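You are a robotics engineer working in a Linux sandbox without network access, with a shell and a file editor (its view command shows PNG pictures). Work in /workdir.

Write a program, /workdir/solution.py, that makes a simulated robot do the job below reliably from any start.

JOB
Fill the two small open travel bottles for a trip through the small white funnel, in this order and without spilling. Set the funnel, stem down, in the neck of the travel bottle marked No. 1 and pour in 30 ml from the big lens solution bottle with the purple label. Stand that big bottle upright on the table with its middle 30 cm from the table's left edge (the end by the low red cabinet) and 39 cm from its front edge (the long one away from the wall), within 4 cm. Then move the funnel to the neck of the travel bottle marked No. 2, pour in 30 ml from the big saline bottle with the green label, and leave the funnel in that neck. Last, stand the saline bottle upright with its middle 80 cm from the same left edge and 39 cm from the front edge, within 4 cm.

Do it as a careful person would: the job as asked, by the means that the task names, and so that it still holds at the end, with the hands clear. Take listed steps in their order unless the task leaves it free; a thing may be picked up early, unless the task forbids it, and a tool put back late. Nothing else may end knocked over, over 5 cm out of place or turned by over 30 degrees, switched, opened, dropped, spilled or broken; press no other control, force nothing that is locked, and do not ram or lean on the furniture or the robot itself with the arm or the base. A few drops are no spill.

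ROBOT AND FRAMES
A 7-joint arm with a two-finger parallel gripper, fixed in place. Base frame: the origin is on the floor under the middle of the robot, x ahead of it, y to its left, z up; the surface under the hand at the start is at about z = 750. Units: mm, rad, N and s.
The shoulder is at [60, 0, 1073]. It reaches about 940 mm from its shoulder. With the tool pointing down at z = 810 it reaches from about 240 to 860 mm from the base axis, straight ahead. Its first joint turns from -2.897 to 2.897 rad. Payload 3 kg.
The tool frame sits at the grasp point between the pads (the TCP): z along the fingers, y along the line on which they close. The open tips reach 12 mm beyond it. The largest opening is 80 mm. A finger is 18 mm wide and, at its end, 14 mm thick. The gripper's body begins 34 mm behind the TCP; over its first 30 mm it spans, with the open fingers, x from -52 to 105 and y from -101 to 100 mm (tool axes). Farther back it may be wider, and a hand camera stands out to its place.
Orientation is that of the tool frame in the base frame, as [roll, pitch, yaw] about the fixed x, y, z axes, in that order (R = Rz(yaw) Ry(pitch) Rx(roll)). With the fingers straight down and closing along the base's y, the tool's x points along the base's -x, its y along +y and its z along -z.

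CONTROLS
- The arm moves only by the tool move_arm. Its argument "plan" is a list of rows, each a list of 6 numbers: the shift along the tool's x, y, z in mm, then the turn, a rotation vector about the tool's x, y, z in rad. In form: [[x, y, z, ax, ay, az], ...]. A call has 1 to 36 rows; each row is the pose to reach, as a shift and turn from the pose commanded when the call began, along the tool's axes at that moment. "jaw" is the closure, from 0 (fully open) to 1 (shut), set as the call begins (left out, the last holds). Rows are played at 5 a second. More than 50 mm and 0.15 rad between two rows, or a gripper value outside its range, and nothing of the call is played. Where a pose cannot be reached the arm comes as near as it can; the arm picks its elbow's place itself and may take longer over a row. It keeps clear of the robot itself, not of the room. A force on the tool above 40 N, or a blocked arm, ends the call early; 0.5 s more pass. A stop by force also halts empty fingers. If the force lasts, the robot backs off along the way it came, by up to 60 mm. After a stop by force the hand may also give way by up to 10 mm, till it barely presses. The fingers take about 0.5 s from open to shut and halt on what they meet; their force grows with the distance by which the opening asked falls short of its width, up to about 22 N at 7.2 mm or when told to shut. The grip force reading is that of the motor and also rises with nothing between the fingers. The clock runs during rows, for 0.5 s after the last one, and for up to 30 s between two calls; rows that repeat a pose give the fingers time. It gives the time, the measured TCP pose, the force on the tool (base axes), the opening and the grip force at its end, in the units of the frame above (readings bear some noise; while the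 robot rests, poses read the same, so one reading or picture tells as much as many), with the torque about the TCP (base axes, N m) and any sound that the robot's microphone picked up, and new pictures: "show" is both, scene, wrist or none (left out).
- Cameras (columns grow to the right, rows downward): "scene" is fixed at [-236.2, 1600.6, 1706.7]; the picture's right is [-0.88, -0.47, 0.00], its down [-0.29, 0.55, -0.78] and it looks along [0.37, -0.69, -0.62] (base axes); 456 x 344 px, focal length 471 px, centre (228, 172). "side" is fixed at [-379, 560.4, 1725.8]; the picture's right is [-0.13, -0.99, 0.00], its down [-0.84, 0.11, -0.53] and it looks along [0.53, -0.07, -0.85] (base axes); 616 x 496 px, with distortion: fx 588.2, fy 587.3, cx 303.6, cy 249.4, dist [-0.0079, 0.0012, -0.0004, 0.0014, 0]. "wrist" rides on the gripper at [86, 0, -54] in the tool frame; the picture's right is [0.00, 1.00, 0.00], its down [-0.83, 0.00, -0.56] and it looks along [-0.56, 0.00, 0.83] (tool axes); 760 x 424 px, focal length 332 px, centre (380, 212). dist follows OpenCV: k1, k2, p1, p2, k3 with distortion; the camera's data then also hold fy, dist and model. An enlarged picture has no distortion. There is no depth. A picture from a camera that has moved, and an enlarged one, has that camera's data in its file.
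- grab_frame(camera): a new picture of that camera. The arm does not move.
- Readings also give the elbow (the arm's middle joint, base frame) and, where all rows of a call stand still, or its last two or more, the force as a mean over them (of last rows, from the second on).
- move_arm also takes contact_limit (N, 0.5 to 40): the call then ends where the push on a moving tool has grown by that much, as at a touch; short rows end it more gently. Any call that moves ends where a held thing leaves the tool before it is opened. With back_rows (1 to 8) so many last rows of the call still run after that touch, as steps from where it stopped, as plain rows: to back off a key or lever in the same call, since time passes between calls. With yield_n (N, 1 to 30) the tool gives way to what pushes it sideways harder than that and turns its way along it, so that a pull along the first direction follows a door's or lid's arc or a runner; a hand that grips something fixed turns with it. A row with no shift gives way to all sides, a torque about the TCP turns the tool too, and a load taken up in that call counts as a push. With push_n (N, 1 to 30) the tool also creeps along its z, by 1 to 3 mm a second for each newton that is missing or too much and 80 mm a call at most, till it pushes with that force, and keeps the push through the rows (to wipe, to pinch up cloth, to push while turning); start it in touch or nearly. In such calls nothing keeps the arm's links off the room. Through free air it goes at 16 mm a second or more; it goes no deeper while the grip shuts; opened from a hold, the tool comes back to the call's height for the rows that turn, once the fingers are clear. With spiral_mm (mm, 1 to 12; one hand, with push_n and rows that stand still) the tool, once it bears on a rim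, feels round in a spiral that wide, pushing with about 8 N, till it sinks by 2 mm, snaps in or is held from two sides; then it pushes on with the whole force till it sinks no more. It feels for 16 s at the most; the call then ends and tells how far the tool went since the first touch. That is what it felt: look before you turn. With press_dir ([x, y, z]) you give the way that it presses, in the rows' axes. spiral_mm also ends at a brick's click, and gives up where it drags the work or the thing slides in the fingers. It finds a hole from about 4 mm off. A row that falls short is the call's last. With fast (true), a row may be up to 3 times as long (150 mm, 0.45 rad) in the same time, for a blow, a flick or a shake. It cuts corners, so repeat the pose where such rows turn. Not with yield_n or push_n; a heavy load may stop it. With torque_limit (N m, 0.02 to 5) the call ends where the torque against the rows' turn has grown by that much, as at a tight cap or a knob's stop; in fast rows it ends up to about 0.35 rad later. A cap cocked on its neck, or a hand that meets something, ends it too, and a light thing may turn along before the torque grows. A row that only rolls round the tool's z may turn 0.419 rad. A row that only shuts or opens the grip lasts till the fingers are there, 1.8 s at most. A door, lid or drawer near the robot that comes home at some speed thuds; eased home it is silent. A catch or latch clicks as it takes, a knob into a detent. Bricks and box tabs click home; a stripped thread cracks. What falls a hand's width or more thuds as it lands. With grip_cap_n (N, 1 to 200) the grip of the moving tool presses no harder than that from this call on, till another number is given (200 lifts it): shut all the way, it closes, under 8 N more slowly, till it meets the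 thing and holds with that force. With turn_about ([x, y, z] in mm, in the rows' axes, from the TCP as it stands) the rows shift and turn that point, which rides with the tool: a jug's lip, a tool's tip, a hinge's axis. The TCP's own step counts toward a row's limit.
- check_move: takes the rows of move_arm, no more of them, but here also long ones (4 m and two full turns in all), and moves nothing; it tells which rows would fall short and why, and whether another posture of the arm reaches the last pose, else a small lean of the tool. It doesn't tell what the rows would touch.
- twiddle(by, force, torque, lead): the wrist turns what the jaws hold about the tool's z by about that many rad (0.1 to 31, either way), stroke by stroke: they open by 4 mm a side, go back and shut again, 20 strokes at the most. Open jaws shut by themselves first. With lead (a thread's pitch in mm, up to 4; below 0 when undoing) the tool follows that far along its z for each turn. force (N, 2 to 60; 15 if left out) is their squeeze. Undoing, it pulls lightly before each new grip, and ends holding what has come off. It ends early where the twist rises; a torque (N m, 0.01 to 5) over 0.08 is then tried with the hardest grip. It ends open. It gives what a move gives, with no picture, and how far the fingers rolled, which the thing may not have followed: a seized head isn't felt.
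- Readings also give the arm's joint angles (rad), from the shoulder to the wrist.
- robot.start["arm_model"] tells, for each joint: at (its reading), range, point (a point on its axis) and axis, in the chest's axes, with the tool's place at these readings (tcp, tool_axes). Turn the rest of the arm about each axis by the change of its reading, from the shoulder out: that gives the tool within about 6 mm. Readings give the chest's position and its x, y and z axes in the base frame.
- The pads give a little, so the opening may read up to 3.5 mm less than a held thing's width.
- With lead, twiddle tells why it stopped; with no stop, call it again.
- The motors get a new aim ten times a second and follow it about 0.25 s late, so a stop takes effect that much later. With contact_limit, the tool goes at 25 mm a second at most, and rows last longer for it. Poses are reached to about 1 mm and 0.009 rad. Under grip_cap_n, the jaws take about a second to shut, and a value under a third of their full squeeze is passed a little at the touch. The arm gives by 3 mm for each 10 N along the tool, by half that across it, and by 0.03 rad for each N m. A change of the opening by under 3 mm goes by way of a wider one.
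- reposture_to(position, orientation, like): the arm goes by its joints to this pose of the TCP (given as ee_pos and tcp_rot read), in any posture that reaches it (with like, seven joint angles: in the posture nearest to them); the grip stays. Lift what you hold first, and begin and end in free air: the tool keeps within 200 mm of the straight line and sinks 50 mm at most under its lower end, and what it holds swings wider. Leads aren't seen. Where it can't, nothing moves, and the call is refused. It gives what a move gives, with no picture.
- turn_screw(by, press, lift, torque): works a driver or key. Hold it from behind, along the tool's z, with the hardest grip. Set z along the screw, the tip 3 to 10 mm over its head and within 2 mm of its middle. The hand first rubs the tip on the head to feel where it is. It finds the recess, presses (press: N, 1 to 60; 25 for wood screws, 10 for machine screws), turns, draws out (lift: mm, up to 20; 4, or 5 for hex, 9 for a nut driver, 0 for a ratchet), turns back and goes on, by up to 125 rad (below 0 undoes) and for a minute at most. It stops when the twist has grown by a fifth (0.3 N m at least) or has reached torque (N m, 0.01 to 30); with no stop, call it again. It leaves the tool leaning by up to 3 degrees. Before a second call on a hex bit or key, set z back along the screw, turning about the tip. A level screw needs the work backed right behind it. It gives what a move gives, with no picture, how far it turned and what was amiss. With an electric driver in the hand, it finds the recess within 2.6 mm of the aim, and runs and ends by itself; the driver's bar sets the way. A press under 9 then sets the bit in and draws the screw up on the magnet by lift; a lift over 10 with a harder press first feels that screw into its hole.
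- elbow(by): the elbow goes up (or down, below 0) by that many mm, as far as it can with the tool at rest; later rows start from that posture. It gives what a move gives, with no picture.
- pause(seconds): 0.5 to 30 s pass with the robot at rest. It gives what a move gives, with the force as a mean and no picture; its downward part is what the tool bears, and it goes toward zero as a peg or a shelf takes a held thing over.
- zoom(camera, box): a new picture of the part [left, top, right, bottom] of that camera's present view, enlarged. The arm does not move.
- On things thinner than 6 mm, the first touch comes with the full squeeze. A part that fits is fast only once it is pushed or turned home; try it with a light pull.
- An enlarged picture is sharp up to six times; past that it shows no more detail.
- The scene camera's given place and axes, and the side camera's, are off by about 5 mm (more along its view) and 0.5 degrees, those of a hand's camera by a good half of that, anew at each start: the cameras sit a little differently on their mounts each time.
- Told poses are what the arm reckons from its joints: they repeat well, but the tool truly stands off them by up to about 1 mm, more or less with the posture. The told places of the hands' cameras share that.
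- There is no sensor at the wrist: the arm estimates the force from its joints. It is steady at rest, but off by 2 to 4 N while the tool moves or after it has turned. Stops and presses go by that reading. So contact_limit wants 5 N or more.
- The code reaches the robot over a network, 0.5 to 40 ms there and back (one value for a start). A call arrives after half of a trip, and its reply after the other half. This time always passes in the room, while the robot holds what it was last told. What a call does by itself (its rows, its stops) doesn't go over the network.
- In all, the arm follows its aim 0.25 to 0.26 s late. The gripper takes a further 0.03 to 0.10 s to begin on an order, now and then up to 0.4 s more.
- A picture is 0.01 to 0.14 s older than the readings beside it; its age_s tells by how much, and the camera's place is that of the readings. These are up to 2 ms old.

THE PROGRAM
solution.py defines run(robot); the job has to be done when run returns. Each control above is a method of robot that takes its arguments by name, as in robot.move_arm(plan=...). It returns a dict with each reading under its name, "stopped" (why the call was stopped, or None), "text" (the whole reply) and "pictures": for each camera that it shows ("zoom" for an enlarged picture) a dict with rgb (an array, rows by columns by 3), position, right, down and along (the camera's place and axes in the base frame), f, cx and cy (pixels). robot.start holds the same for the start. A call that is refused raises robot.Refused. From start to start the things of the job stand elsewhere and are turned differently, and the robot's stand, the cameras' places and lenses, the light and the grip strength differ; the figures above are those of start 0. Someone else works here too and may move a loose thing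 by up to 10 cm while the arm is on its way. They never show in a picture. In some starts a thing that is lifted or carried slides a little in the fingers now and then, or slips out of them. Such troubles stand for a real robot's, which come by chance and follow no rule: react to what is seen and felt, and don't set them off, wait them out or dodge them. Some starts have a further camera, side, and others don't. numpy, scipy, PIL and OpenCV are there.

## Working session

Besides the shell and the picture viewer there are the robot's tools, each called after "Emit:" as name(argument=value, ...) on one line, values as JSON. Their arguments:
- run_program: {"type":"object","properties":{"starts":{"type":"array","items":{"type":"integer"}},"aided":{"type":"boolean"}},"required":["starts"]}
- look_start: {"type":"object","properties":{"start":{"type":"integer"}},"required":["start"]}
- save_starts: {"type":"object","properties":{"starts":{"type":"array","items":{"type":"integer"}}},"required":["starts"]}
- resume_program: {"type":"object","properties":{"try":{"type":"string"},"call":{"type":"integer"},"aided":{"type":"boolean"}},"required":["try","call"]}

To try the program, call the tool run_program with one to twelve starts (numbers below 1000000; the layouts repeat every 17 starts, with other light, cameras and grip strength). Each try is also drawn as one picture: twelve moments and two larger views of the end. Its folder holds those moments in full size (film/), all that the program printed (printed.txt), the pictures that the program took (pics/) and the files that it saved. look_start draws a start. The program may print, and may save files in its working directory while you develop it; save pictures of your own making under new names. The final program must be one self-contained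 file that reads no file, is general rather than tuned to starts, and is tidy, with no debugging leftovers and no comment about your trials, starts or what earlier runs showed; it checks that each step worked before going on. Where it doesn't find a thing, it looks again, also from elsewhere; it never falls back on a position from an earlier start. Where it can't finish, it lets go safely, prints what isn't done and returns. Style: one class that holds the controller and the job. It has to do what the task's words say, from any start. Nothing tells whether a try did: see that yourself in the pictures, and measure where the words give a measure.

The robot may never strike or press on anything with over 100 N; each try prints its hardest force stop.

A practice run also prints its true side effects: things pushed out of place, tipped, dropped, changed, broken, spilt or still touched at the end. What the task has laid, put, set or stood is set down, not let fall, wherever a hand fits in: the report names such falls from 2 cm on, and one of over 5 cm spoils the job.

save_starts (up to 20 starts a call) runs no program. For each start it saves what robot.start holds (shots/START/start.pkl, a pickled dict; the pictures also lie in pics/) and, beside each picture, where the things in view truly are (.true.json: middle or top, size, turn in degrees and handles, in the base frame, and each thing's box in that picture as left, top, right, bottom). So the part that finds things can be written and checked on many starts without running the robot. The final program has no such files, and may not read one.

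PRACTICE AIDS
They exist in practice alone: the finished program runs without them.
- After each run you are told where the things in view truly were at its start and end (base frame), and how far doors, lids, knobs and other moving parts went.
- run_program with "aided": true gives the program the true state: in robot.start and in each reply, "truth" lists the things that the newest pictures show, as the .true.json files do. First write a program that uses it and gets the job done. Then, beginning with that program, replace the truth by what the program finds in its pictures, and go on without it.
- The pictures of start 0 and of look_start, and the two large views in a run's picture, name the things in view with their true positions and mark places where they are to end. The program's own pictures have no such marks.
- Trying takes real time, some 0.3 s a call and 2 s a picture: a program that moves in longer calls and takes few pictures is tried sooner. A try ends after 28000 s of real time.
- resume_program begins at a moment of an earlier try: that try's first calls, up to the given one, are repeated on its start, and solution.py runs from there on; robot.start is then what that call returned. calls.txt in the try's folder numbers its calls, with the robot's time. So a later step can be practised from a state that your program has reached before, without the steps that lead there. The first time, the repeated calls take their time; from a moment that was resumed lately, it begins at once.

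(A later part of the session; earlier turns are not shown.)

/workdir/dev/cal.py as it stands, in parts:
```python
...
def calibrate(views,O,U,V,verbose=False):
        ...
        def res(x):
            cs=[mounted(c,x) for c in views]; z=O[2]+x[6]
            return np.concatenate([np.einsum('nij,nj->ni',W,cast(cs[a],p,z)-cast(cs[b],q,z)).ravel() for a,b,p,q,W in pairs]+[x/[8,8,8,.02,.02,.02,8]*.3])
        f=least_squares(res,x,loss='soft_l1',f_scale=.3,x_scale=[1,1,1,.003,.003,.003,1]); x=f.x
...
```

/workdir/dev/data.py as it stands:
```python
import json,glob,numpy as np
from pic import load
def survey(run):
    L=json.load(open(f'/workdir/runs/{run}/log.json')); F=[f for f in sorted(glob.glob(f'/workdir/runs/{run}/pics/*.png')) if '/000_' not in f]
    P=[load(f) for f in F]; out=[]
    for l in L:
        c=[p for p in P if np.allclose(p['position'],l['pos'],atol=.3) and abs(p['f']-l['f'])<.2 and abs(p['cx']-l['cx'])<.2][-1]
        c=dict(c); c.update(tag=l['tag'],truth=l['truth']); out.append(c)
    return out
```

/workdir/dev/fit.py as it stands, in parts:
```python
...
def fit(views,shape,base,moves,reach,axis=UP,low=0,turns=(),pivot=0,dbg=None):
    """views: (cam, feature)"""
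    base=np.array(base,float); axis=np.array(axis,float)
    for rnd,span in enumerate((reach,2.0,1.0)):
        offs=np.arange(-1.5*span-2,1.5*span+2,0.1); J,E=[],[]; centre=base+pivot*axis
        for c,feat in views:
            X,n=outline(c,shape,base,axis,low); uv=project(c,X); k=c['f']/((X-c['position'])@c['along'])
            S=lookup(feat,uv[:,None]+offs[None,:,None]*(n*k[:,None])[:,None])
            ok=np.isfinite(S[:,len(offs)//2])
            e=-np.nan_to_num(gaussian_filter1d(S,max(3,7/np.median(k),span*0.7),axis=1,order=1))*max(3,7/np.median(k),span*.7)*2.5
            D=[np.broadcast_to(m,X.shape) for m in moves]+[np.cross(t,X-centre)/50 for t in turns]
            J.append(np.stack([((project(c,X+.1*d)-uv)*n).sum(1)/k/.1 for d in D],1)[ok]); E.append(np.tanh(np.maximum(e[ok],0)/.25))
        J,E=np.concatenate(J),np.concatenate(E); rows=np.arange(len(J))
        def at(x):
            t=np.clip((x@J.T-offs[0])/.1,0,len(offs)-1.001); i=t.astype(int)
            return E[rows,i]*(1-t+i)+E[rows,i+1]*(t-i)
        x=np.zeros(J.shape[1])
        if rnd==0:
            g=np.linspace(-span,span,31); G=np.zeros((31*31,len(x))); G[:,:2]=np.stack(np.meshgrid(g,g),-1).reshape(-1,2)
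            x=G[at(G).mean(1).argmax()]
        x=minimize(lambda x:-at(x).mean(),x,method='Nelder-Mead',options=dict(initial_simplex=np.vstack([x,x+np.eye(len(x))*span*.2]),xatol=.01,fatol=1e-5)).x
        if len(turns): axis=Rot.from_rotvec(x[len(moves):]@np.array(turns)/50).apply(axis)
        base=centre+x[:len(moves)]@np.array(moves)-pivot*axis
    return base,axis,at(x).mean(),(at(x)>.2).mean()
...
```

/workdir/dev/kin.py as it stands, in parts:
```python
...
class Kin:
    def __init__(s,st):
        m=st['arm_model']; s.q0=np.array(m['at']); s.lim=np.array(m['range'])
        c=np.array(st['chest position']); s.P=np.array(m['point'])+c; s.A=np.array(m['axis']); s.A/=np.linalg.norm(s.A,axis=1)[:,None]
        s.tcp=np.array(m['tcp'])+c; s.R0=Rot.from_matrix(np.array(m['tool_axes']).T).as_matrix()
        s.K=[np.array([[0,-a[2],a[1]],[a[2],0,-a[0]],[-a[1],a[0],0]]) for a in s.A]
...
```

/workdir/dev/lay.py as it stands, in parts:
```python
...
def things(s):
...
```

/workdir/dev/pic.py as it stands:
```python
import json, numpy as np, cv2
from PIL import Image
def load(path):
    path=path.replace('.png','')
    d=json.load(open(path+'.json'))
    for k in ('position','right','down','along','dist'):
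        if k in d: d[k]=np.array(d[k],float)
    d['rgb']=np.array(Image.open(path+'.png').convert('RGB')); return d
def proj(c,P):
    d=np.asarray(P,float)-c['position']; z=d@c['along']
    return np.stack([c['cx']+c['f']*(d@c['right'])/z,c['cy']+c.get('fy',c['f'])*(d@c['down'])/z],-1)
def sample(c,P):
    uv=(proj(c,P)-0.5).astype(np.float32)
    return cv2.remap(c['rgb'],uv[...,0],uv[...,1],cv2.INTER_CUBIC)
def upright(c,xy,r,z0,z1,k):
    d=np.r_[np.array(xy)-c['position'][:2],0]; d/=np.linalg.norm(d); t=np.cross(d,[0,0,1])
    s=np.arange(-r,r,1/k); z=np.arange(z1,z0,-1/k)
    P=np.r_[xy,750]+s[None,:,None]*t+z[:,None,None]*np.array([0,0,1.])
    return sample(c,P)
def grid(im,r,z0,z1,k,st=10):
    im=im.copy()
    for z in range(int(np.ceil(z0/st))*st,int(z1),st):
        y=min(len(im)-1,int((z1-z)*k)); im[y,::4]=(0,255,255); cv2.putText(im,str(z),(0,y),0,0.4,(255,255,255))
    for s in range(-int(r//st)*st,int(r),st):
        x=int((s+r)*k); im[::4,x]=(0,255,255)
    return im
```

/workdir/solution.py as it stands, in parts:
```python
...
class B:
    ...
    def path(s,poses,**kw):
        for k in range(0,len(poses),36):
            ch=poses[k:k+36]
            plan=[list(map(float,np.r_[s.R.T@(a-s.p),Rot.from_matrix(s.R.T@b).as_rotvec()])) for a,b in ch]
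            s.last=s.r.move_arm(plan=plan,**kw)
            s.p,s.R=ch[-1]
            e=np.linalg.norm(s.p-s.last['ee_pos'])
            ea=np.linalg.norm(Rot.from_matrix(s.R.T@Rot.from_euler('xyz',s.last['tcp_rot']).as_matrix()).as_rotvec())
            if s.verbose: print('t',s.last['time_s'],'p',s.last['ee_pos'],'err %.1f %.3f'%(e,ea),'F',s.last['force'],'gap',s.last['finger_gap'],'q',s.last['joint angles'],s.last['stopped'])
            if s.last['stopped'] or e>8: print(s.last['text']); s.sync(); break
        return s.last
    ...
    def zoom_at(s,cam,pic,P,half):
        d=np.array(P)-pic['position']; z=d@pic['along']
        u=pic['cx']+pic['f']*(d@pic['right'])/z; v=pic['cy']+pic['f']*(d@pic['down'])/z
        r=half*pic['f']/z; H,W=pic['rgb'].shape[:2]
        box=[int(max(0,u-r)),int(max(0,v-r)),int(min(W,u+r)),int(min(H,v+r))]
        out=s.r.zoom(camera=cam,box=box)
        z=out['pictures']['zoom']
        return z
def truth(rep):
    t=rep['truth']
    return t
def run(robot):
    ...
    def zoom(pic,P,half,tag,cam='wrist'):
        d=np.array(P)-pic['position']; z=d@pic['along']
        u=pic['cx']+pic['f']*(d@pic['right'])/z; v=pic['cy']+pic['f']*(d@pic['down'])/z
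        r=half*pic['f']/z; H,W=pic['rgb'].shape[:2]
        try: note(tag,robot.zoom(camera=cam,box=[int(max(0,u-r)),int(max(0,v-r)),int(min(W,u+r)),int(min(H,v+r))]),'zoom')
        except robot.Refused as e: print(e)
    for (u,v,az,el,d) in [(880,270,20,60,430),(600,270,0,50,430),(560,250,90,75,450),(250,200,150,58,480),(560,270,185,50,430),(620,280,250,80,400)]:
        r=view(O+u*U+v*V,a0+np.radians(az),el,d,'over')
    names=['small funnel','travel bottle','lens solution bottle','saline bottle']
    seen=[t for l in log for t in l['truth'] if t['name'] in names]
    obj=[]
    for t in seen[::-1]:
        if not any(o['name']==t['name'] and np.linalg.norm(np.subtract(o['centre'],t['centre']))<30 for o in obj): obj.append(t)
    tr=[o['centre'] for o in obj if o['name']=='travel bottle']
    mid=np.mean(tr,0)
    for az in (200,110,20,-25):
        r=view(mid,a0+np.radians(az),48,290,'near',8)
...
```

View /tmp/t.png

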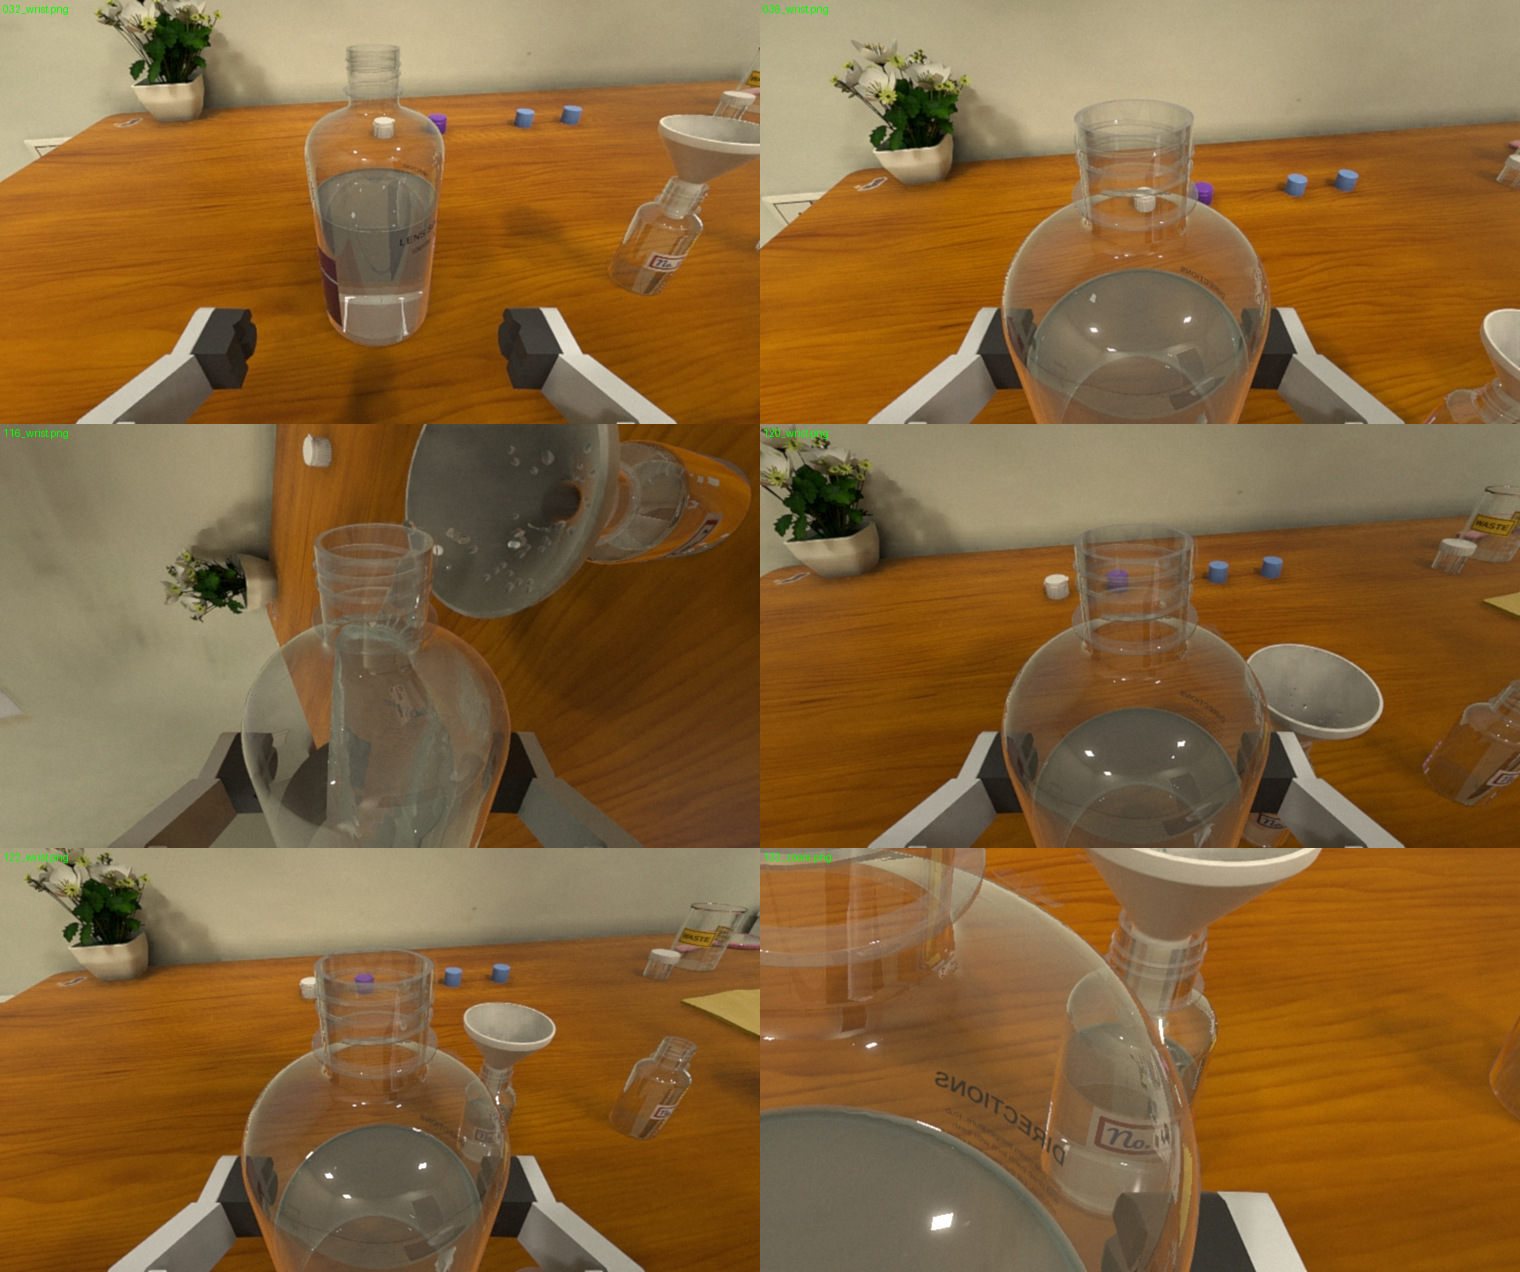

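```bash
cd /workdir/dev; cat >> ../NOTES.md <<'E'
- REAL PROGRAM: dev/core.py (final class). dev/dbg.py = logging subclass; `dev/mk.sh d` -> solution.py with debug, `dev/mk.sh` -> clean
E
cat > mk.sh <<'E'
#!/bin/bash
cd /workdir
if [ -n "$1" ]; then cat dev/core.py dev/dbg.py ${2:+dev/$2} > solution.py; else cp dev/core.py solution.py; fi
python -c "import ast;ast.parse(open('solution.py').read())"
E
chmod +x mk.sh
cat > core.py <<'E'
"""Fills two travel bottles through a funnel and stands the big bottles on their places.

Lengths are in mm, angles in rad, volumes in ml. Poses are 4 x 4 matrices in the base frame.
"""
import warnings
from itertools import combinations, product

import cv2
import numpy as np
from scipy.ndimage import gaussian_filter1d
from scipy.optimize import brentq, least_squares, minimize
from scipy.spatial.transform import Rotation

X, Y, UP = np.eye(3)


class BottleFiller:
    DOSE = 30.0
    # Big bottle, travel bottle, and the big bottle's place from the table's left and front edges.
    ORDERS = (("lens solution bottle", "travel bottle No. 1", (300, 390)),
              ("saline bottle", "travel bottle No. 2", (800, 390)))
    KINDS = {"lens solution bottle": "big", "saline bottle": "big", "travel bottle No. 1": "small",
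             "travel bottle No. 2": "small", "funnel": "funnel", "cup": "cup"}
    TABLE = (1340, 760)

    # Convex parts of each kind of thing, as (height, radius) along its axis.
    SHAPES = {
        "big": ([(0.3, 30.5), (3, 33.5), (113, 33.5), (119.5, 32), (125, 27.5), (130, 20), (133.3, 12.5)],
                [(133, 11.6), (153, 11.6), (157, 11)], [(140, 13.7), (141, 13.7)]),
        "small": ([(0.3, 15.9), (1.5, 16.8), (52.5, 16.8), (56, 15.7), (59.5, 12.7), (62.3, 9.3)],
                  [(62, 9.4), (79.5, 9.2)], [(64.2, 11.4), (65.2, 11.4)]),
        "funnel": ([(25, 5.8), (51, 25), (56, 25.3)], [(0, 5.1), (25, 5.8)])}
    # Outline points for the search: (degrees round the axis from the camera, height, radius).
    MARKS = {
        "big": [(90, z, 33.5) for z in (10, 40, 70, 100, 113)]
        + [(90, 150, 11.6), (125, 116, 33), (145, 120, 31.5), (150, 157, 11), (15, 2, 33), (50, 2, 33)],
        "small": [(90, z, 16.8) for z in (10, 25, 40, 51)]
        + [(90, 70, 9.3), (90, 78, 9.2), (130, 53, 16.6), (135, 79.5, 9.2), (165, 79.5, 9.2),
           (15, 1, 16.5), (50, 1, 16.5)],
        "funnel": [(a, 56, 25.3) for a in range(90, 180, 20)] + [(a, 51, 25) for a in range(10, 90, 20)]}
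    # Upright cylinders that enclose each kind, as (radius, height).
    BULK = {"big": ((34, 126), (15, 158)), "small": ((17, 60), (12, 80)), "funnel": ((26, 56),),
            "cup": ((21, 42),)}
    # The sticker's right end and the strokes of the digits, round and down the bottle.
    FRAME = [(-9, -4.1), (0, -4.1), (0, 4.1), (-9, 4.1)]
    DIGITS = ([(-3.8, -0.5), (-2.7, -1.2), (-3.2, 2.1)],
              [(-4.5, -0.4), (-3.7, -1.1), (-2.8, -0.8), (-2.9, 0.2), (-4.7, 2), (-3.6, 1.8), (-2.6, 1.9)])
    # Views of the table: the point looked at (along, across), heading and dip in degrees, distance.
    OVERVIEWS = ((880, 270, 20, 60, 430), (600, 270, 0, 50, 430), (560, 250, 90, 75, 450),
                 (250, 200, 150, 58, 480), (560, 270, 185, 50, 430), (620, 280, 250, 80, 400))

    # Balls that enclose the fingers, the gripper's body, the camera and the wrist, in the tool frame.
    HAND = np.array(
        [(0, side * y, z, r) for side in (-1, 1) for y, z, r in ((47, 3, 10), (52, -12, 12), (62, -26, 14))]
        + [(x, y, z, 13) for x in (-39, -8, 22) for y in np.linspace(-89, 89, 7) for z in (-47, -90)]
        + [(x, y, z, 13) for x in (60, 93) for y in (-12, 12) for z in (-50, -75)]
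        + [(0, 0, z, 54) for z in (-125, -165, -207, -240)])

    FUNNEL_HEIGHT, SMALL_HEIGHT, BIG_HEIGHT = 56.0, 79.5, 157.0
    IN_CUP, IN_NECK = 4.0, 56.0
    GRIP_HEIGHT, GRIP_DEPTH = 88.0, 5.0
    BIG_BORE, SMALL_BORE, WALL, LIP = 32.7, 16.0, 0.8, 10.2
    WEIR = 0.295

    def __init__(self, robot):
        self.robot = robot
        model = robot.start["arm_model"]
        chest = np.array(robot.start["chest position"])
        self.zero, self.limits = np.array(model["at"]), np.array(model["range"])
        self.pivots = np.array(model["point"]) + chest
        self.axes = self.unit(np.array(model["axis"]))
        axes = Rotation.from_matrix(np.array(model["tool_axes"]).T).as_matrix()
        self.tool_at_zero = self.pose(np.array(model["tcp"]) + chest, axes)
        self.mount = np.zeros(6)
        self.table = None
        self.places = {}
        self.held = None
        self.in_hand = None
        self.note(robot.start)

    # ---------------------------------------------------------------- geometry

    @staticmethod
    def unit(v):
        return v / (np.linalg.norm(v, axis=-1, keepdims=True) + 1e-12)

    @staticmethod
    def pose(position, axes=np.eye(3)):
        position = np.asarray(position, float)
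        out = np.zeros(np.broadcast_shapes(position.shape[:-1], axes.shape[:-2]) + (4, 4))
        out[..., :3, :3], out[..., :3, 3], out[..., 3, 3] = axes, position, 1
        return out

    @staticmethod
    def turn(axis, angle):
        vector = np.asarray(angle, float)[..., None] * axis
        return Rotation.from_rotvec(vector.reshape(-1, 3)).as_matrix().reshape(vector.shape + (3,))

    @staticmethod
    def turn_vector(axes):
        return Rotation.from_matrix(axes.reshape(-1, 3, 3)).as_rotvec().reshape(axes.shape[:-1])

    @staticmethod
    def apply(pose, point):
        return np.einsum("...ij,...j->...i", pose[..., :3, :3], point) + pose[..., :3, 3]

    def shifted(self, pose, by):
        return self.pose(pose[..., :3, 3] + by, pose[..., :3, :3])

    def between(self, start, end, shares):
        """Poses on the straight way from start to end; the shares form the first axis."""
        step = np.linalg.inv(start) @ end
        shares = shares.reshape((-1,) + (1,) * (step.ndim - 2))
        return start @ self.pose(shares[..., None] * step[..., :3, 3],
                                 self.turn(self.turn_vector(step[..., :3, :3]), shares))

    def span(self, start, end):
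        """The longest shift and the widest turn between poses."""
        step = np.linalg.inv(start) @ end
        return (np.linalg.norm(step[..., :3, 3], axis=-1).max(),
                np.linalg.norm(self.turn_vector(step[..., :3, :3]), axis=-1).max())

    def facing(self, heading, dip):
        """Tool axes with the fingers pointing along a heading, dip below level, camera on top."""
        return self.turn(UP, heading) @ self.turn(Y, dip) @ np.array([UP, -Y, X])

    def on_table(self, along, across):
        return self.apply(self.table, np.stack(np.broadcast_arrays(along, across, 0.0), -1))

    # ---------------------------------------------------------------- arm model

    def kinematics(self, q):
        """Tool poses, joint points and joint axes for rows of joint angles."""
        axes, shift = np.tile(np.eye(3), (len(q), 1, 1)), np.zeros((len(q), 3))
        points, directions = [], []
        for pivot, axis, angle in zip(self.pivots, self.axes, (q - self.zero).T):
            points.append(axes @ pivot + shift)
            directions.append(axes @ axis)
            axes = axes @ self.turn(axis, angle)
            shift = points[-1] - axes @ pivot
        return self.pose(shift, axes) @ self.tool_at_zero, np.stack(points, 1), np.stack(directions, 1)

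    def reach(self, q, goal, rounds, centring=0.0):
        """Joint angles that bring the tool to the goals, and what is left of the way."""
        middle, half = self.limits.mean(1), np.diff(self.limits)[:, 0] / 2
        for count in range(rounds):
            tool, points, axes = self.kinematics(q)
            error = np.c_[(goal[..., :3, 3] - tool[:, :3, 3]) / 300,
                          self.turn_vector(goal[..., :3, :3] @ tool[:, :3, :3].swapaxes(1, 2))]
            effect = np.concatenate([np.cross(axes, tool[:, None, :3, 3] - points) / 300, axes], 2)
            inverse = effect @ np.linalg.inv(effect.swapaxes(1, 2) @ effect + 1e-3 * np.eye(6))
            drift = -centring * (count < 0.7 * rounds) * ((q - middle) / half) ** 3
            step = drift + np.einsum("nij,nj->ni", inverse, error - np.einsum("nij,ni->nj", effect, drift))
            step /= np.maximum(1, np.abs(step).max(1, keepdims=True) / 0.4)
            q = np.clip(q + step, *self.limits.T)
        return q, np.abs(error).max(1)

    def postures(self, goals):
        """Postures that reach the goals, and for each the index of its goal."""
        seeds = np.array([(-swivel, 0.2, swivel, 2, wrist, 1.4, roll) for swivel, wrist, roll in
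                          product((-0.5, 0, 0.5), (-1.8, 0, 1.8), (-1.3, 1.3))])
        index = np.repeat(np.arange(len(goals)), len(seeds))
        offset = goals[index, :2, 3] - self.pivots[1, :2]
        q = np.tile(seeds, (len(goals), 1))
        q[:, 0] += np.arctan2(offset[:, 1], offset[:, 0])
        q, error = self.reach(q, goals[index], 30, centring=0.15)
        good = np.flatnonzero((error < 0.005) & (np.abs(q[:, 2]) < 1.3))
        good = good[np.unique(np.c_[index, np.round(q / 0.4)][good], axis=0, return_index=True)[1]]
        return q[good], index[good]

    def balls(self, q, load):
        """Centres and radii of balls that enclose the arm, the hand and the load."""
        tool, points, _ = self.kinematics(q)
        rigid = self.HAND if load is None else np.r_[self.HAND, load]
        elbow, wrist, wrist_axis = points[:, 3], points[:, 5], self.kinematics(q)[2][:, 5]
        links = [elbow + share * (wrist - elbow) for share in (0.3, 0.6, 0.8, 1)]
        links += [wrist + 55 * wrist_axis, wrist - 55 * wrist_axis]
        centres = np.concatenate([np.stack(links, 1), self.apply(tool[:, None], rigid[:, :3])], 1)
        return centres, np.r_[85, 85, 75, 62, 62, 62, rigid[:, 3]]

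    def load_balls(self, name, in_hand):
        if name is None:
            return None
        if name == "funnel":
            balls = np.array([(0, 0, 6, 7), (0, 0, 22, 9), (0, 0, 46, 27)], float)
        else:
            balls = np.array([(0, 0, z, 34) for z in (34, 70, 105)] + [(0, 0, 146, 15)]
                             + [(24 * np.cos(a), 24 * np.sin(a), 10, 11) for a in np.arange(8) * np.pi / 4])
        return np.c_[self.apply(in_hand, balls[:, :3]), balls[:, 3]]

    def clearance(self, q, load=None, ignore=()):
        """The least distance from the arm and its load to the room."""
        centres, radii = self.balls(q, load)
        local = self.apply(np.linalg.inv(self.table), centres)
        floor = local[..., 2] - radii - 12
        back_strip = np.maximum(550 - local[..., 1], local[..., 2] - 250) - radii
        wall = self.TABLE[1] - local[..., 1] - radii
        own = len(radii) - (0 if load is None else len(load))
        gaps = [floor[:, :own].min(1), back_strip.min(1), wall.min(1)]
        cylinders = [(self.pivots[1], 110, 80)]
        cylinders += [(place, *size) for name, place in self.places.items() if name not in ignore
                      for size in self.BULK[self.KINDS[name]]]
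        for place, radius, height in cylinders:
            aside = np.hypot(centres[..., 0] - place[0], centres[..., 1] - place[1]) - radius
            above = centres[..., 2] - place[2] - height
            gaps.append((np.hypot(np.maximum(aside, 0), np.maximum(above, 0)) - radii).min(1))
        return np.min(gaps, 0)

    def strain(self, q):
        """A cost that grows near the ends of the joints' ranges."""
        margin = np.minimum(q - self.limits[:, 0], self.limits[:, 1] - q)
        return (np.maximum(0, 1 - margin / 0.6) ** 2).sum(1) + 100 * (margin.min(1) < 0.04)

    def rehearse(self, q, keys, load=None, ignore=()):
        """Follows straight ways through the key poses in the model; gives end postures and costs."""
        worst = np.zeros(len(q))
        for start, end in zip(keys, keys[1:]):
            length, angle = self.span(start, end)
            steps = int(max(length / 35, angle / 0.15)) + 1
            for goal in self.between(start, end, np.arange(1, steps + 1) / steps):
                before = q
                q, error = self.reach(q, goal, 3)
                gap = self.clearance(q, load, ignore)
                cost = (self.strain(q) + 3 * np.maximum(0, 1 - gap / 35) ** 2 + 100 * (gap < 3)
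                        + 100 * (error > 0.03) + 10 * np.maximum(0, np.abs(q - before).max(1) - 0.25))
                worst = np.maximum(worst, cost)
        return q, worst

    @staticmethod
    def best(cost, count, what):
        order = np.argsort(cost)[:count]
        order = order[cost[order] < 100]
        if not len(order):
            raise RuntimeError(f"there is no free way to {what}")
        return order

    # ---------------------------------------------------------------- motion

    def note(self, reply):
        self.reply = reply
        self.tool = self.pose(reply["ee_pos"], Rotation.from_euler("xyz", reply["tcp_rot"]).as_matrix())
        self.q = np.array(reply["joint angles"])

    def play(self, poses, **options):
        steps = np.linalg.inv(self.tool) @ np.array(poses)
        rows = np.c_[steps[:, :3, 3], self.turn_vector(steps[:, :3, :3])]
        self.note(self.robot.move_arm(plan=rows.tolist(), **options))
        if self.reply["stopped"] and "contact_limit" not in options:
            raise RuntimeError(f"the arm was stopped: {self.reply['stopped']}")

    def move(self, *goals, speed=160, spin=0.5, **options):
        """Goes straight to each goal in turn, easing in and out."""
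        for goal in goals:
            length, angle = self.span(self.tool, goal)
            rows = min(35, int(7.5 * max(length / speed, angle / spin)) + 2)
            shares = np.r_[np.arange(1, rows + 1) / rows, 1]
            self.play(self.between(self.tool, goal, shares ** 2 * (3 - 2 * shares)), **options)
            if not self.reply["stopped"] and self.span(self.tool, goal)[0] > 15:
                raise RuntimeError("the arm fell short of a pose")

    def grip(self, gap, force=200):
        self.play([self.tool] * 5, jaw=1 - gap / 80, grip_cap_n=force)

    def lowest(self, q):
        centres, radii = self.balls(q, self.load_balls(self.held, self.in_hand))
        return (centres[..., 2] - radii).min(1) - self.table[2, 3]

    def travel(self, goal, posture):
        """Goes to a pose in a posture: straight if that works, else by the joints above all things."""
        load = self.load_balls(self.held, self.in_hand)
        end, cost = self.rehearse(self.q[None], [self.tool, goal], load)
        if cost[0] < 2 and np.abs(end - posture).max() < 0.35:
            return self.move(goal, speed=240, spin=0.7)
        for height in np.arange(0, 301, 50) + self.BIG_HEIGHT + 60:
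            ends = np.array([self.q, posture])
            lifts = np.maximum(0, height - self.lowest(ends))[:, None] * UP
            tops = self.shifted(np.array([self.tool, goal]), lifts)
            ends, error = self.reach(ends, tops, 12)
            way = np.linspace(*ends, 24)
            if error.max() < 0.01 and self.clearance(way, load).min() > 50:
                break
        else:
            raise RuntimeError("there is no free way for the arm")
        if lifts[0].any():
            self.move(tops[0])
        legs = int(np.abs(ends[1] - ends[0]).max() / 1.5) + 1
        for q in np.linspace(*ends, legs + 1)[1:]:
            self.reposture(self.kinematics(q[None])[0][0], q)
        self.move(goal)

    def reposture(self, goal, posture):
        with warnings.catch_warnings(action="ignore"):
            angles = Rotation.from_matrix(goal[:3, :3]).as_euler("xyz")
        self.note(self.robot.reposture_to(position=goal[:3, 3].tolist(), orientation=angles.tolist(),
                                          like=posture.tolist()))
        if self.reply["stopped"]:
            raise RuntimeError(f"the arm was stopped: {self.reply['stopped']}")

    # ---------------------------------------------------------------- cameras

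    @staticmethod
    def project(view, points):
        offset = np.asarray(points, float) - view["position"]
        depth = offset @ view["along"]
        depth = np.where(depth > 1, depth, np.nan)
        return np.stack([view["cx"] + view["f"] * (offset @ view["right"]) / depth,
                         view["cy"] + view["f"] * (offset @ view["down"]) / depth], -1)

    @staticmethod
    def cast(view, pixels, height):
        rays = ((pixels[..., :1] - view["cx"]) * view["right"]
                + (pixels[..., 1:] - view["cy"]) * view["down"]) / view["f"] + view["along"]
        return view["position"] + rays * (height - view["position"][2]) / rays[..., 2:]

    @staticmethod
    def lookup(image, pixels):
        """The image's values at rows of pixels; NaN outside it."""
        grid = np.atleast_3d(np.nan_to_num(pixels - 0.5, nan=-9).astype(np.float32))
        grid = grid.reshape(-1, pixels.shape[-2], 2)
        values = cv2.remap(image, grid, None, cv2.INTER_LINEAR, borderValue=(np.nan,) * 4)
        return values.reshape(pixels.shape[:-1] + image.shape[2:])

    @staticmethod
    def remount(view, mount):
        axes = np.c_[view["right"], view["down"], view["along"]]
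        right, down, along = (axes @ Rotation.from_rotvec(mount[3:6]).as_matrix()).T
        return dict(view, position=view["position"] + axes @ mount[:3], right=right, down=down, along=along)

    @staticmethod
    def develop(picture):
        """Adds a smoothed picture, its blue share (clear and white things on wood) and a wood mask."""
        smooth = cv2.GaussianBlur(picture["rgb"].astype(np.float32), (0, 0), 0.6) + 1
        red, green, blue = smooth.transpose(2, 0, 1)
        wood = (green > 0.35 * red) & (green < 0.78 * red) & (blue < 0.62 * green) & (red > 45)
        return dict(picture, smooth=smooth, blue=1.3 * blue / np.median(red), wood=wood.astype(np.float32))

    def snap(self):
        picture = self.robot.grab_frame(camera="wrist")["pictures"]["wrist"]
        return self.remount(self.develop(picture), self.mount)

    def wrist_view(self):
        """Where the wrist camera is now, without a picture."""
        start = self.robot.start
        step = self.tool @ np.linalg.inv(
            self.pose(start["ee_pos"], Rotation.from_euler("xyz", start["tcp_rot"]).as_matrix()))
        view = start["pictures"]["wrist"]
        moved = {key: step[:3, :3] @ view[key] for key in ("right", "down", "along")}
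        return self.remount(dict(view, position=self.apply(step, view["position"]), **moved), self.mount)

    def close_up(self, point, radius):
        """An enlarged wrist picture of what lies within radius of a point; None if out of view."""
        view = self.wrist_view()
        size, centre = np.array(view["rgb"].shape[1::-1]), self.project(view, point)
        if not ((centre > 10) & (centre < size - 10)).all():
            return None
        half = radius * view["f"] / ((point - view["position"]) @ view["along"])
        box = np.r_[np.maximum(centre - half, 0), np.minimum(centre + half, size)].astype(int)
        picture = self.robot.zoom(camera="wrist", box=box.tolist())["pictures"]["zoom"]
        return self.remount(self.develop(picture), self.mount)

    def aim(self, point, heading, dip, distance):
        """Points the wrist camera at a point from above; False if the arm cannot stand there."""
        view = self.wrist_view()
        camera = self.apply(np.linalg.inv(self.tool), view["position"])
        squint = np.arccos(view["along"] @ self.tool[:3, 2])
        axes = self.facing(heading, dip - squint)
        goal = self.pose(point - distance * self.facing(heading, dip)[:, 2] - axes @ camera, axes)
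        q, _ = self.postures(goal[None])
        if not len(q):
            return False
        gap = self.clearance(q, self.load_balls(self.held, self.in_hand))
        cost = self.strain(q) + 100 * (gap < 20) + 0.1 * np.abs(q - self.q).sum(1) + np.abs(q[:, 4]) * 0.3
        if cost.min() >= 100:
            return False
        self.travel(goal, q[cost.argmin()])
        return True

    def heading(self, degrees):
        """A heading given from the table's length, in the base frame."""
        return np.radians(degrees) + np.arctan2(self.table[1, 0], self.table[0, 0])

    # ---------------------------------------------------------------- the table

    def wood_share(self, views, points):
        """From +1 where all views show wood to -1 where none does; 0 where none sees the point."""
        votes = np.array([self.lookup(view["wood"], self.project(view, points)) for view in views])
        return np.nansum(2 * votes - 1, 0) / np.maximum(1, np.isfinite(votes).sum(0))

    def find_table(self, views, height=750.0, cell=10):
        """Lays the table's rectangle over the wood in the pictures, its front toward the robot."""
        ticks = np.arange(-2000, 2000, cell, dtype=float)
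        share = self.wood_share(views, np.stack(np.broadcast_arrays(ticks, ticks[:, None], height), -1))
        length, width = (size // cell for size in self.TABLE)
        found = []
        for angle in np.radians(np.arange(360)):
            frame = self.pose(height * UP, self.turn(UP, angle)) @ self.pose(-1500 * X)
            warp = np.c_[frame[:2, :2], (frame[:2, 3] - ticks[0]) / cell]
            total = cv2.integral(cv2.warpAffine(share.astype(np.float32), warp, (3000 // cell, 1500 // cell),
                                                flags=cv2.WARP_INVERSE_MAP | cv2.INTER_LINEAR))
            inside = (total[width:, length:] - total[:-width, length:]
                      - total[width:, :-length] + total[:-width, :-length])
            row, column = np.unravel_index(inside.argmax(), inside.shape)
            found.append((inside.max(), frame @ self.pose(((column - 0.5) * cell, (row - 0.5) * cell, 0))))
        self.table = max(found, key=lambda entry: entry[0])[1]

    def fit_edges(self, views):
        """Moves the table's frame onto its front and left edges; tells whether both were seen."""
        offsets = np.arange(-150, 150, 1.5)
        along, across = np.arange(60, 1280, 20.0), np.arange(60, 560, 15.0)
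        edges = []
        for ticks, points in ((along, self.on_table(along[:, None], offsets)),
                              (across, self.on_table(offsets, across[:, None]))):
            share = self.wood_share(views, points)
            index = np.clip(np.cumsum(share, 1).argmin(1), 10, len(offsets) - 11)
            rows = np.arange(len(ticks))
            sharp = (share[rows, index - 8] < -0.5) & (share[rows, index + 8] > 0.5)
            edges.append((ticks[sharp], offsets[index[sharp]] + 0.75))
        (along, front), (across, left) = edges
        if min(len(front), len(left)) < 6:
            return False
        du, dv, angle = least_squares(
            lambda x: np.r_[x[1] + x[2] * along - front, x[0] - x[2] * across - left],
            (np.median(left), np.median(front), 0), loss="soft_l1", x_scale=(1, 1, 0.002)).x
        self.table = self.table @ self.pose((du, dv, 0), self.turn(UP, angle))
        return True

    def grain_matches(self, views, height, reach, cell=1.5, half=20):
        """Pixel pairs at which two views show the same patch of wood grain, with their weights."""
        grid = self.on_table(np.arange(0, self.TABLE[0], cell), np.arange(0, self.TABLE[1], cell)[:, None])
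        grid[..., 2] = height
        maps = []
        for view in views:
            pixels, smooth = self.project(view, grid), view["smooth"]
            bare = cv2.erode(view["wood"] * (smooth[..., 2] < 0.33 * smooth[..., 0]), np.ones((5, 5)))
            near = np.linalg.norm(grid - view["position"], axis=2) < 750
            seen = ((self.lookup(bare, pixels) > 0.99) & near).astype(np.float32)
            tone = np.log(view["rgb"][..., :2].astype(np.float32).sum(2) + 8)
            tone = np.nan_to_num(self.lookup(tone, pixels), nan=5)
            mean = cv2.GaussianBlur(tone * seen, (0, 0), 5) / (cv2.GaussianBlur(seen, (0, 0), 5) + 1e-6)
            whole = cv2.erode(seen, np.ones((2 * half + 1,) * 2), borderValue=0) > 0
            maps.append(((cv2.GaussianBlur(tone, (0, 0), 0.9) - mean) * seen, whole, pixels))
        matches, wide, plane = [], half + reach, self.table[:3, :2].T
        for a, b in combinations(range(len(views)), 2):
            both, rows = (maps[a][1] & maps[b][1])[wide:-wide:30, wide:-wide:30], []
            for j, i in np.argwhere(both) * 30 + wide:
                score = cv2.matchTemplate(maps[b][0][j - wide:j + wide + 1, i - wide:i + wide + 1],
                                          maps[a][0][j - half:j + half + 1, i - half:i + half + 1],
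                                          cv2.TM_CCOEFF_NORMED)
                row, column = np.unravel_index(score.argmax(), score.shape)
                if score.max() < 0.6 or min(row, column) == 0 or max(row, column) == 2 * reach:
                    continue
                peak = score[row - 1:row + 2, column - 1:column + 2]
                twist = (peak[0, 0] + peak[2, 2] - peak[0, 2] - peak[2, 0]) / 4
                bend = -np.array([[peak[1] @ (1, -2, 1), twist], [twist, peak[:, 1] @ (1, -2, 1)]])
                if np.linalg.eigvalsh(bend)[0] < 1e-3:
                    continue
                slope = np.array([peak[1, 2] - peak[1, 0], peak[2, 1] - peak[0, 1]]) / 2
                shift = (np.array([column, row]) - reach + np.linalg.solve(bend, slope)) * cell
                rows.append((maps[a][2][j, i], self.project(views[b], grid[j, i] + shift @ plane),
                             np.linalg.cholesky(bend / np.trace(bend)).T @ plane))
            if rows:
                matches.append((a, b, *map(np.array, zip(*rows))))
        return matches

    def calibrate(self, views):
        """Finds how the wrist camera sits on its mount, and the table's height, from the wood grain."""
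        def misfit(x):
            cameras, height = [self.remount(view, x) for view in views], self.table[2, 3] + x[6]
            gaps = [np.einsum("nij,nj->ni", weights, self.cast(cameras[a], first, height)
                              - self.cast(cameras[b], second, height)).ravel()
                    for a, b, first, second, weights in matches]
            return np.concatenate(gaps + [0.3 * x / (8, 8, 8, 0.02, 0.02, 0.02, 2)])

        x = np.zeros(7)
        for reach in (9, 3):
            matches = self.grain_matches([self.remount(view, x) for view in views],
                                         self.table[2, 3] + x[6], reach)
            x = least_squares(misfit, x, loss="soft_l1", f_scale=0.3, x_scale=[1] * 3 + [0.003] * 3 + [1]).x
        self.mount = x[:6]
        self.table[2, 3] += x[6]
        return [self.remount(view, x) for view in views]

    def overview(self, veer=0):
        views = []
        for along, across, heading, dip, distance in self.OVERVIEWS:
            if self.aim(self.on_table(along, across), self.heading(heading + veer), np.radians(dip), distance):
                views.append(self.snap())
        return views

    # ---------------------------------------------------------------- finding things

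    def presence(self, views, kind, points):
        """How well the views show the outline of an upright thing standing at each point."""
        total, count = 0, len(self.MARKS[kind])
        for view in views:
            toward = self.unit((view["position"] - points) * (1, 1, 0))
            aside = np.cross(UP, toward)
            for (degrees, height, radius), side in product(self.MARKS[kind], (1, -1)):
                out = np.cos(np.radians(degrees)) * toward + side * np.sin(np.radians(degrees)) * aside
                inner, outer = (self.lookup(view["blue"], self.project(view, points + height * UP + r * out))
                                for r in (radius - 3, radius + 3))
                step = np.tanh((inner - outer) / (0.5 if kind == "funnel" else 0.15))
                total, count = total + np.nan_to_num(step), count + np.isfinite(step)
        return total / count

    def search(self, views, kind, points, count, avoid=()):
        """Up to count places among a grid of points at which things of a kind stand."""
        score, found = self.presence(views, kind, points), []
        for place, radius in avoid:
            score[np.linalg.norm((points - place)[..., :2], axis=-1) < radius] = 0
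        while len(found) < count and score.max() > 0.33:
            place = points.reshape(-1, 3)[score.argmax()]
            score[np.linalg.norm(points - place, axis=-1) < 1.8 * self.BULK[kind][0][0]] = 0
            found.append(self.fit(views, kind, self.pose(place), 5)[0][:3, 3])
        return found

    def outline(self, view, kind, pose):
        """Points of a thing's outline, 1 mm apart, and their outward normals in the picture."""
        angles = np.linspace(0, 2 * np.pi, 72, endpoint=False)
        ring = np.c_[np.cos(angles), np.sin(angles), 0 * angles]
        hulls, points, normals = [], [], []
        for part in self.SHAPES[kind]:
            corners = self.apply(pose, np.concatenate([z * UP + r * ring for z, r in part]))
            corners = corners[np.isfinite(self.project(view, corners)[:, 0])]
            pixels = self.project(view, corners).astype(np.float32)
            hull = cv2.convexHull(pixels, returnPoints=False)[:, 0]
            hulls.append((corners[hull], pixels[hull]))
        for corners, pixels in hulls:
            sides, flat = np.roll(corners, -1, 0) - corners, np.roll(pixels, -1, 0) - pixels
            lengths = np.linalg.norm(flat, axis=1) * ((corners - view["position"]) @ view["along"]) / view["f"]
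            run = np.r_[0, np.cumsum(lengths)]
            ticks = np.arange(0, run[-1])
            side = np.searchsorted(run, ticks, "right") - 1
            samples = corners[side] + sides[side] * ((ticks - run[side]) / lengths[side])[:, None]
            spots = self.project(view, samples)
            out = self.unit(np.c_[flat[side, 1], -flat[side, 0]])
            out *= np.sign(((spots - pixels.mean(0)) * out).sum(1))[:, None]
            free = [all(cv2.pointPolygonTest(other, spot, False) < 0 for _, other in hulls if other is not pixels)
                    for spot in spots.tolist()]
            points.append(samples[free])
            normals.append(out[free])
        return np.concatenate(points), np.concatenate(normals)

    def edge_strength(self, view, points, normals, offsets, blur):
        """How sharply the picture's blue falls at each offset outward from each outline point."""
        scale = view["f"] / ((points - view["position"]) @ view["along"])
        pixels = self.project(view, points)[:, None] + offsets[:, None] * (normals * scale[:, None])[:, None]
        width = max(3, 7 / np.median(scale), 7 * blur)
        slope = gaussian_filter1d(self.lookup(view["blue"], pixels), width, axis=1, order=1)
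        return np.tanh(np.maximum(-10 * width * slope, 0)), scale

    def fit(self, views, kind, pose, reach, shifts=(X, Y), tilts=(), pivot=0.0):
        """Shifts and tilts a thing onto its outline in the views; gives its pose and the fit's quality."""
        def strength(x):
            position = np.clip((x @ effect.T - offsets[0]) / 0.1, 0, len(offsets) - 1.001)
            index, rows = position.astype(int), np.arange(len(effect))
            share = position - index
            return (edges[rows, index] * (1 - share) + edges[rows, index + 1] * share).mean(-1)

        for stage, extent in enumerate((reach, 2.0, 1.0)):
            offsets = np.arange(-1.5 * extent - 2, 1.5 * extent + 2, 0.1)
            centre, effect, edges = self.apply(pose, pivot * UP), [], []
            for view in views:
                points, normals = self.outline(view, kind, pose)
                values, scale = self.edge_strength(view, points, normals, offsets, extent / 10)
                seen = np.isfinite(values[:, len(offsets) // 2])
                motions = list(shifts) + [np.cross(tilt, points - centre) / 50 for tilt in tilts]
                moved = [self.project(view, points + 0.1 * m) - self.project(view, points) for m in motions]
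                effect.append(((np.array(moved) * normals).sum(2) * 10 / scale).T[seen])
                edges.append(np.nan_to_num(values[seen]))
            effect, edges = np.concatenate(effect), np.concatenate(edges)
            if len(effect) < 30:
                return pose, 0.0
            x = np.zeros(effect.shape[1])
            if stage == 0:
                trials = np.zeros((31 * 31, len(x)))
                trials[:, :2] = list(product(np.linspace(-extent, extent, 31), repeat=2))
                x = trials[strength(trials).argmax()]
            simplex = np.vstack([x, x + 0.2 * extent * np.eye(len(x))])
            x = minimize(lambda x: -strength(x), x, method="Nelder-Mead",
                         options=dict(initial_simplex=simplex, xatol=0.01, fatol=1e-5)).x
            axes = self.turn(x[len(shifts):] @ np.reshape(tilts, (-1, 3)), 1 / 50) @ pose[:3, :3]
            pose = self.pose(centre + x[:len(shifts)] @ np.array(shifts) - pivot * axes[:, 2], axes)
        return pose, strength(x)

    def purple_over_green(self, views, place):
        """The share of a big bottle's label band that looks purple, less the share that looks green."""
        angles, heights = np.linspace(0, 2 * np.pi, 72), np.arange(20, 64, 4)[:, None]
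        band = place + np.stack(np.broadcast_arrays(33 * np.cos(angles), 33 * np.sin(angles), heights), -1)
        colours = np.concatenate([self.lookup(view["smooth"], self.project(view, band)) for view in views])
        red, green, blue = colours[np.isfinite(colours[..., 0])].T
        return np.mean(np.minimum(red, blue) > 1.15 * green) - np.mean(green > 1.15 * np.maximum(red, blue))

    @staticmethod
    def sketch(line, width, box, blur):
        """A dark stroke within a box, at 8 pixels to the mm."""
        image = np.zeros((int((box[3] - box[1]) * 32), int((box[2] - box[0]) * 32)), np.uint8)
        cv2.polylines(image, [np.int32((np.array(line) - box[:2]) * 32)], False, 255, int(width * 32))
        image = cv2.resize(image.astype(np.float32), None, fx=0.25, fy=0.25, interpolation=cv2.INTER_AREA)
        return -cv2.GaussianBlur(image, (0, 0), blur)

    def one_over_two(self, view, place):
        """Above 0 where a travel bottle's sticker reads 1, below where it reads 2, else 0."""
        toward = view["position"] - place
        angles = np.arctan2(toward[1], toward[0]) + np.arange(-26, 24, 0.125) / 16.9
        heights = np.arange(44, 14, -0.125)[:, None]
        wall = place + np.stack(np.broadcast_arrays(16.9 * np.cos(angles), 16.9 * np.sin(angles), heights), -1)
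        flat = np.nan_to_num(self.lookup(view["smooth"], self.project(view, wall)))
        flat = cv2.GaussianBlur(flat[..., 1] + flat[..., 2], (0, 0), 1)
        frame, found = self.sketch(self.FRAME, 1.25, (-8, -5.75, 1.75, 5.75), 2.2), []
        for shear in (-0.12, 0, 0.12):
            image = cv2.warpAffine(flat, np.array([[1, 0, 0], [shear, 1.0, -200 * shear]]), flat.shape[::-1],
                                   borderMode=cv2.BORDER_REPLICATE)
            _, score, _, (column, row) = cv2.minMaxLoc(cv2.matchTemplate(image, frame, cv2.TM_CCOEFF_NORMED))
            found.append((score, image[row + 22:row + 74, column + 14:column + 56]))
        score, window = max(found, key=lambda entry: entry[0])
        one, two = (max(cv2.matchTemplate(window, self.sketch(digit, 0.6, (-5.5, -2, -1.75, 2.75), blur),
                                          cv2.TM_CCOEFF_NORMED).max() for blur in (1.8, 3))
                    for digit in self.DIGITS)
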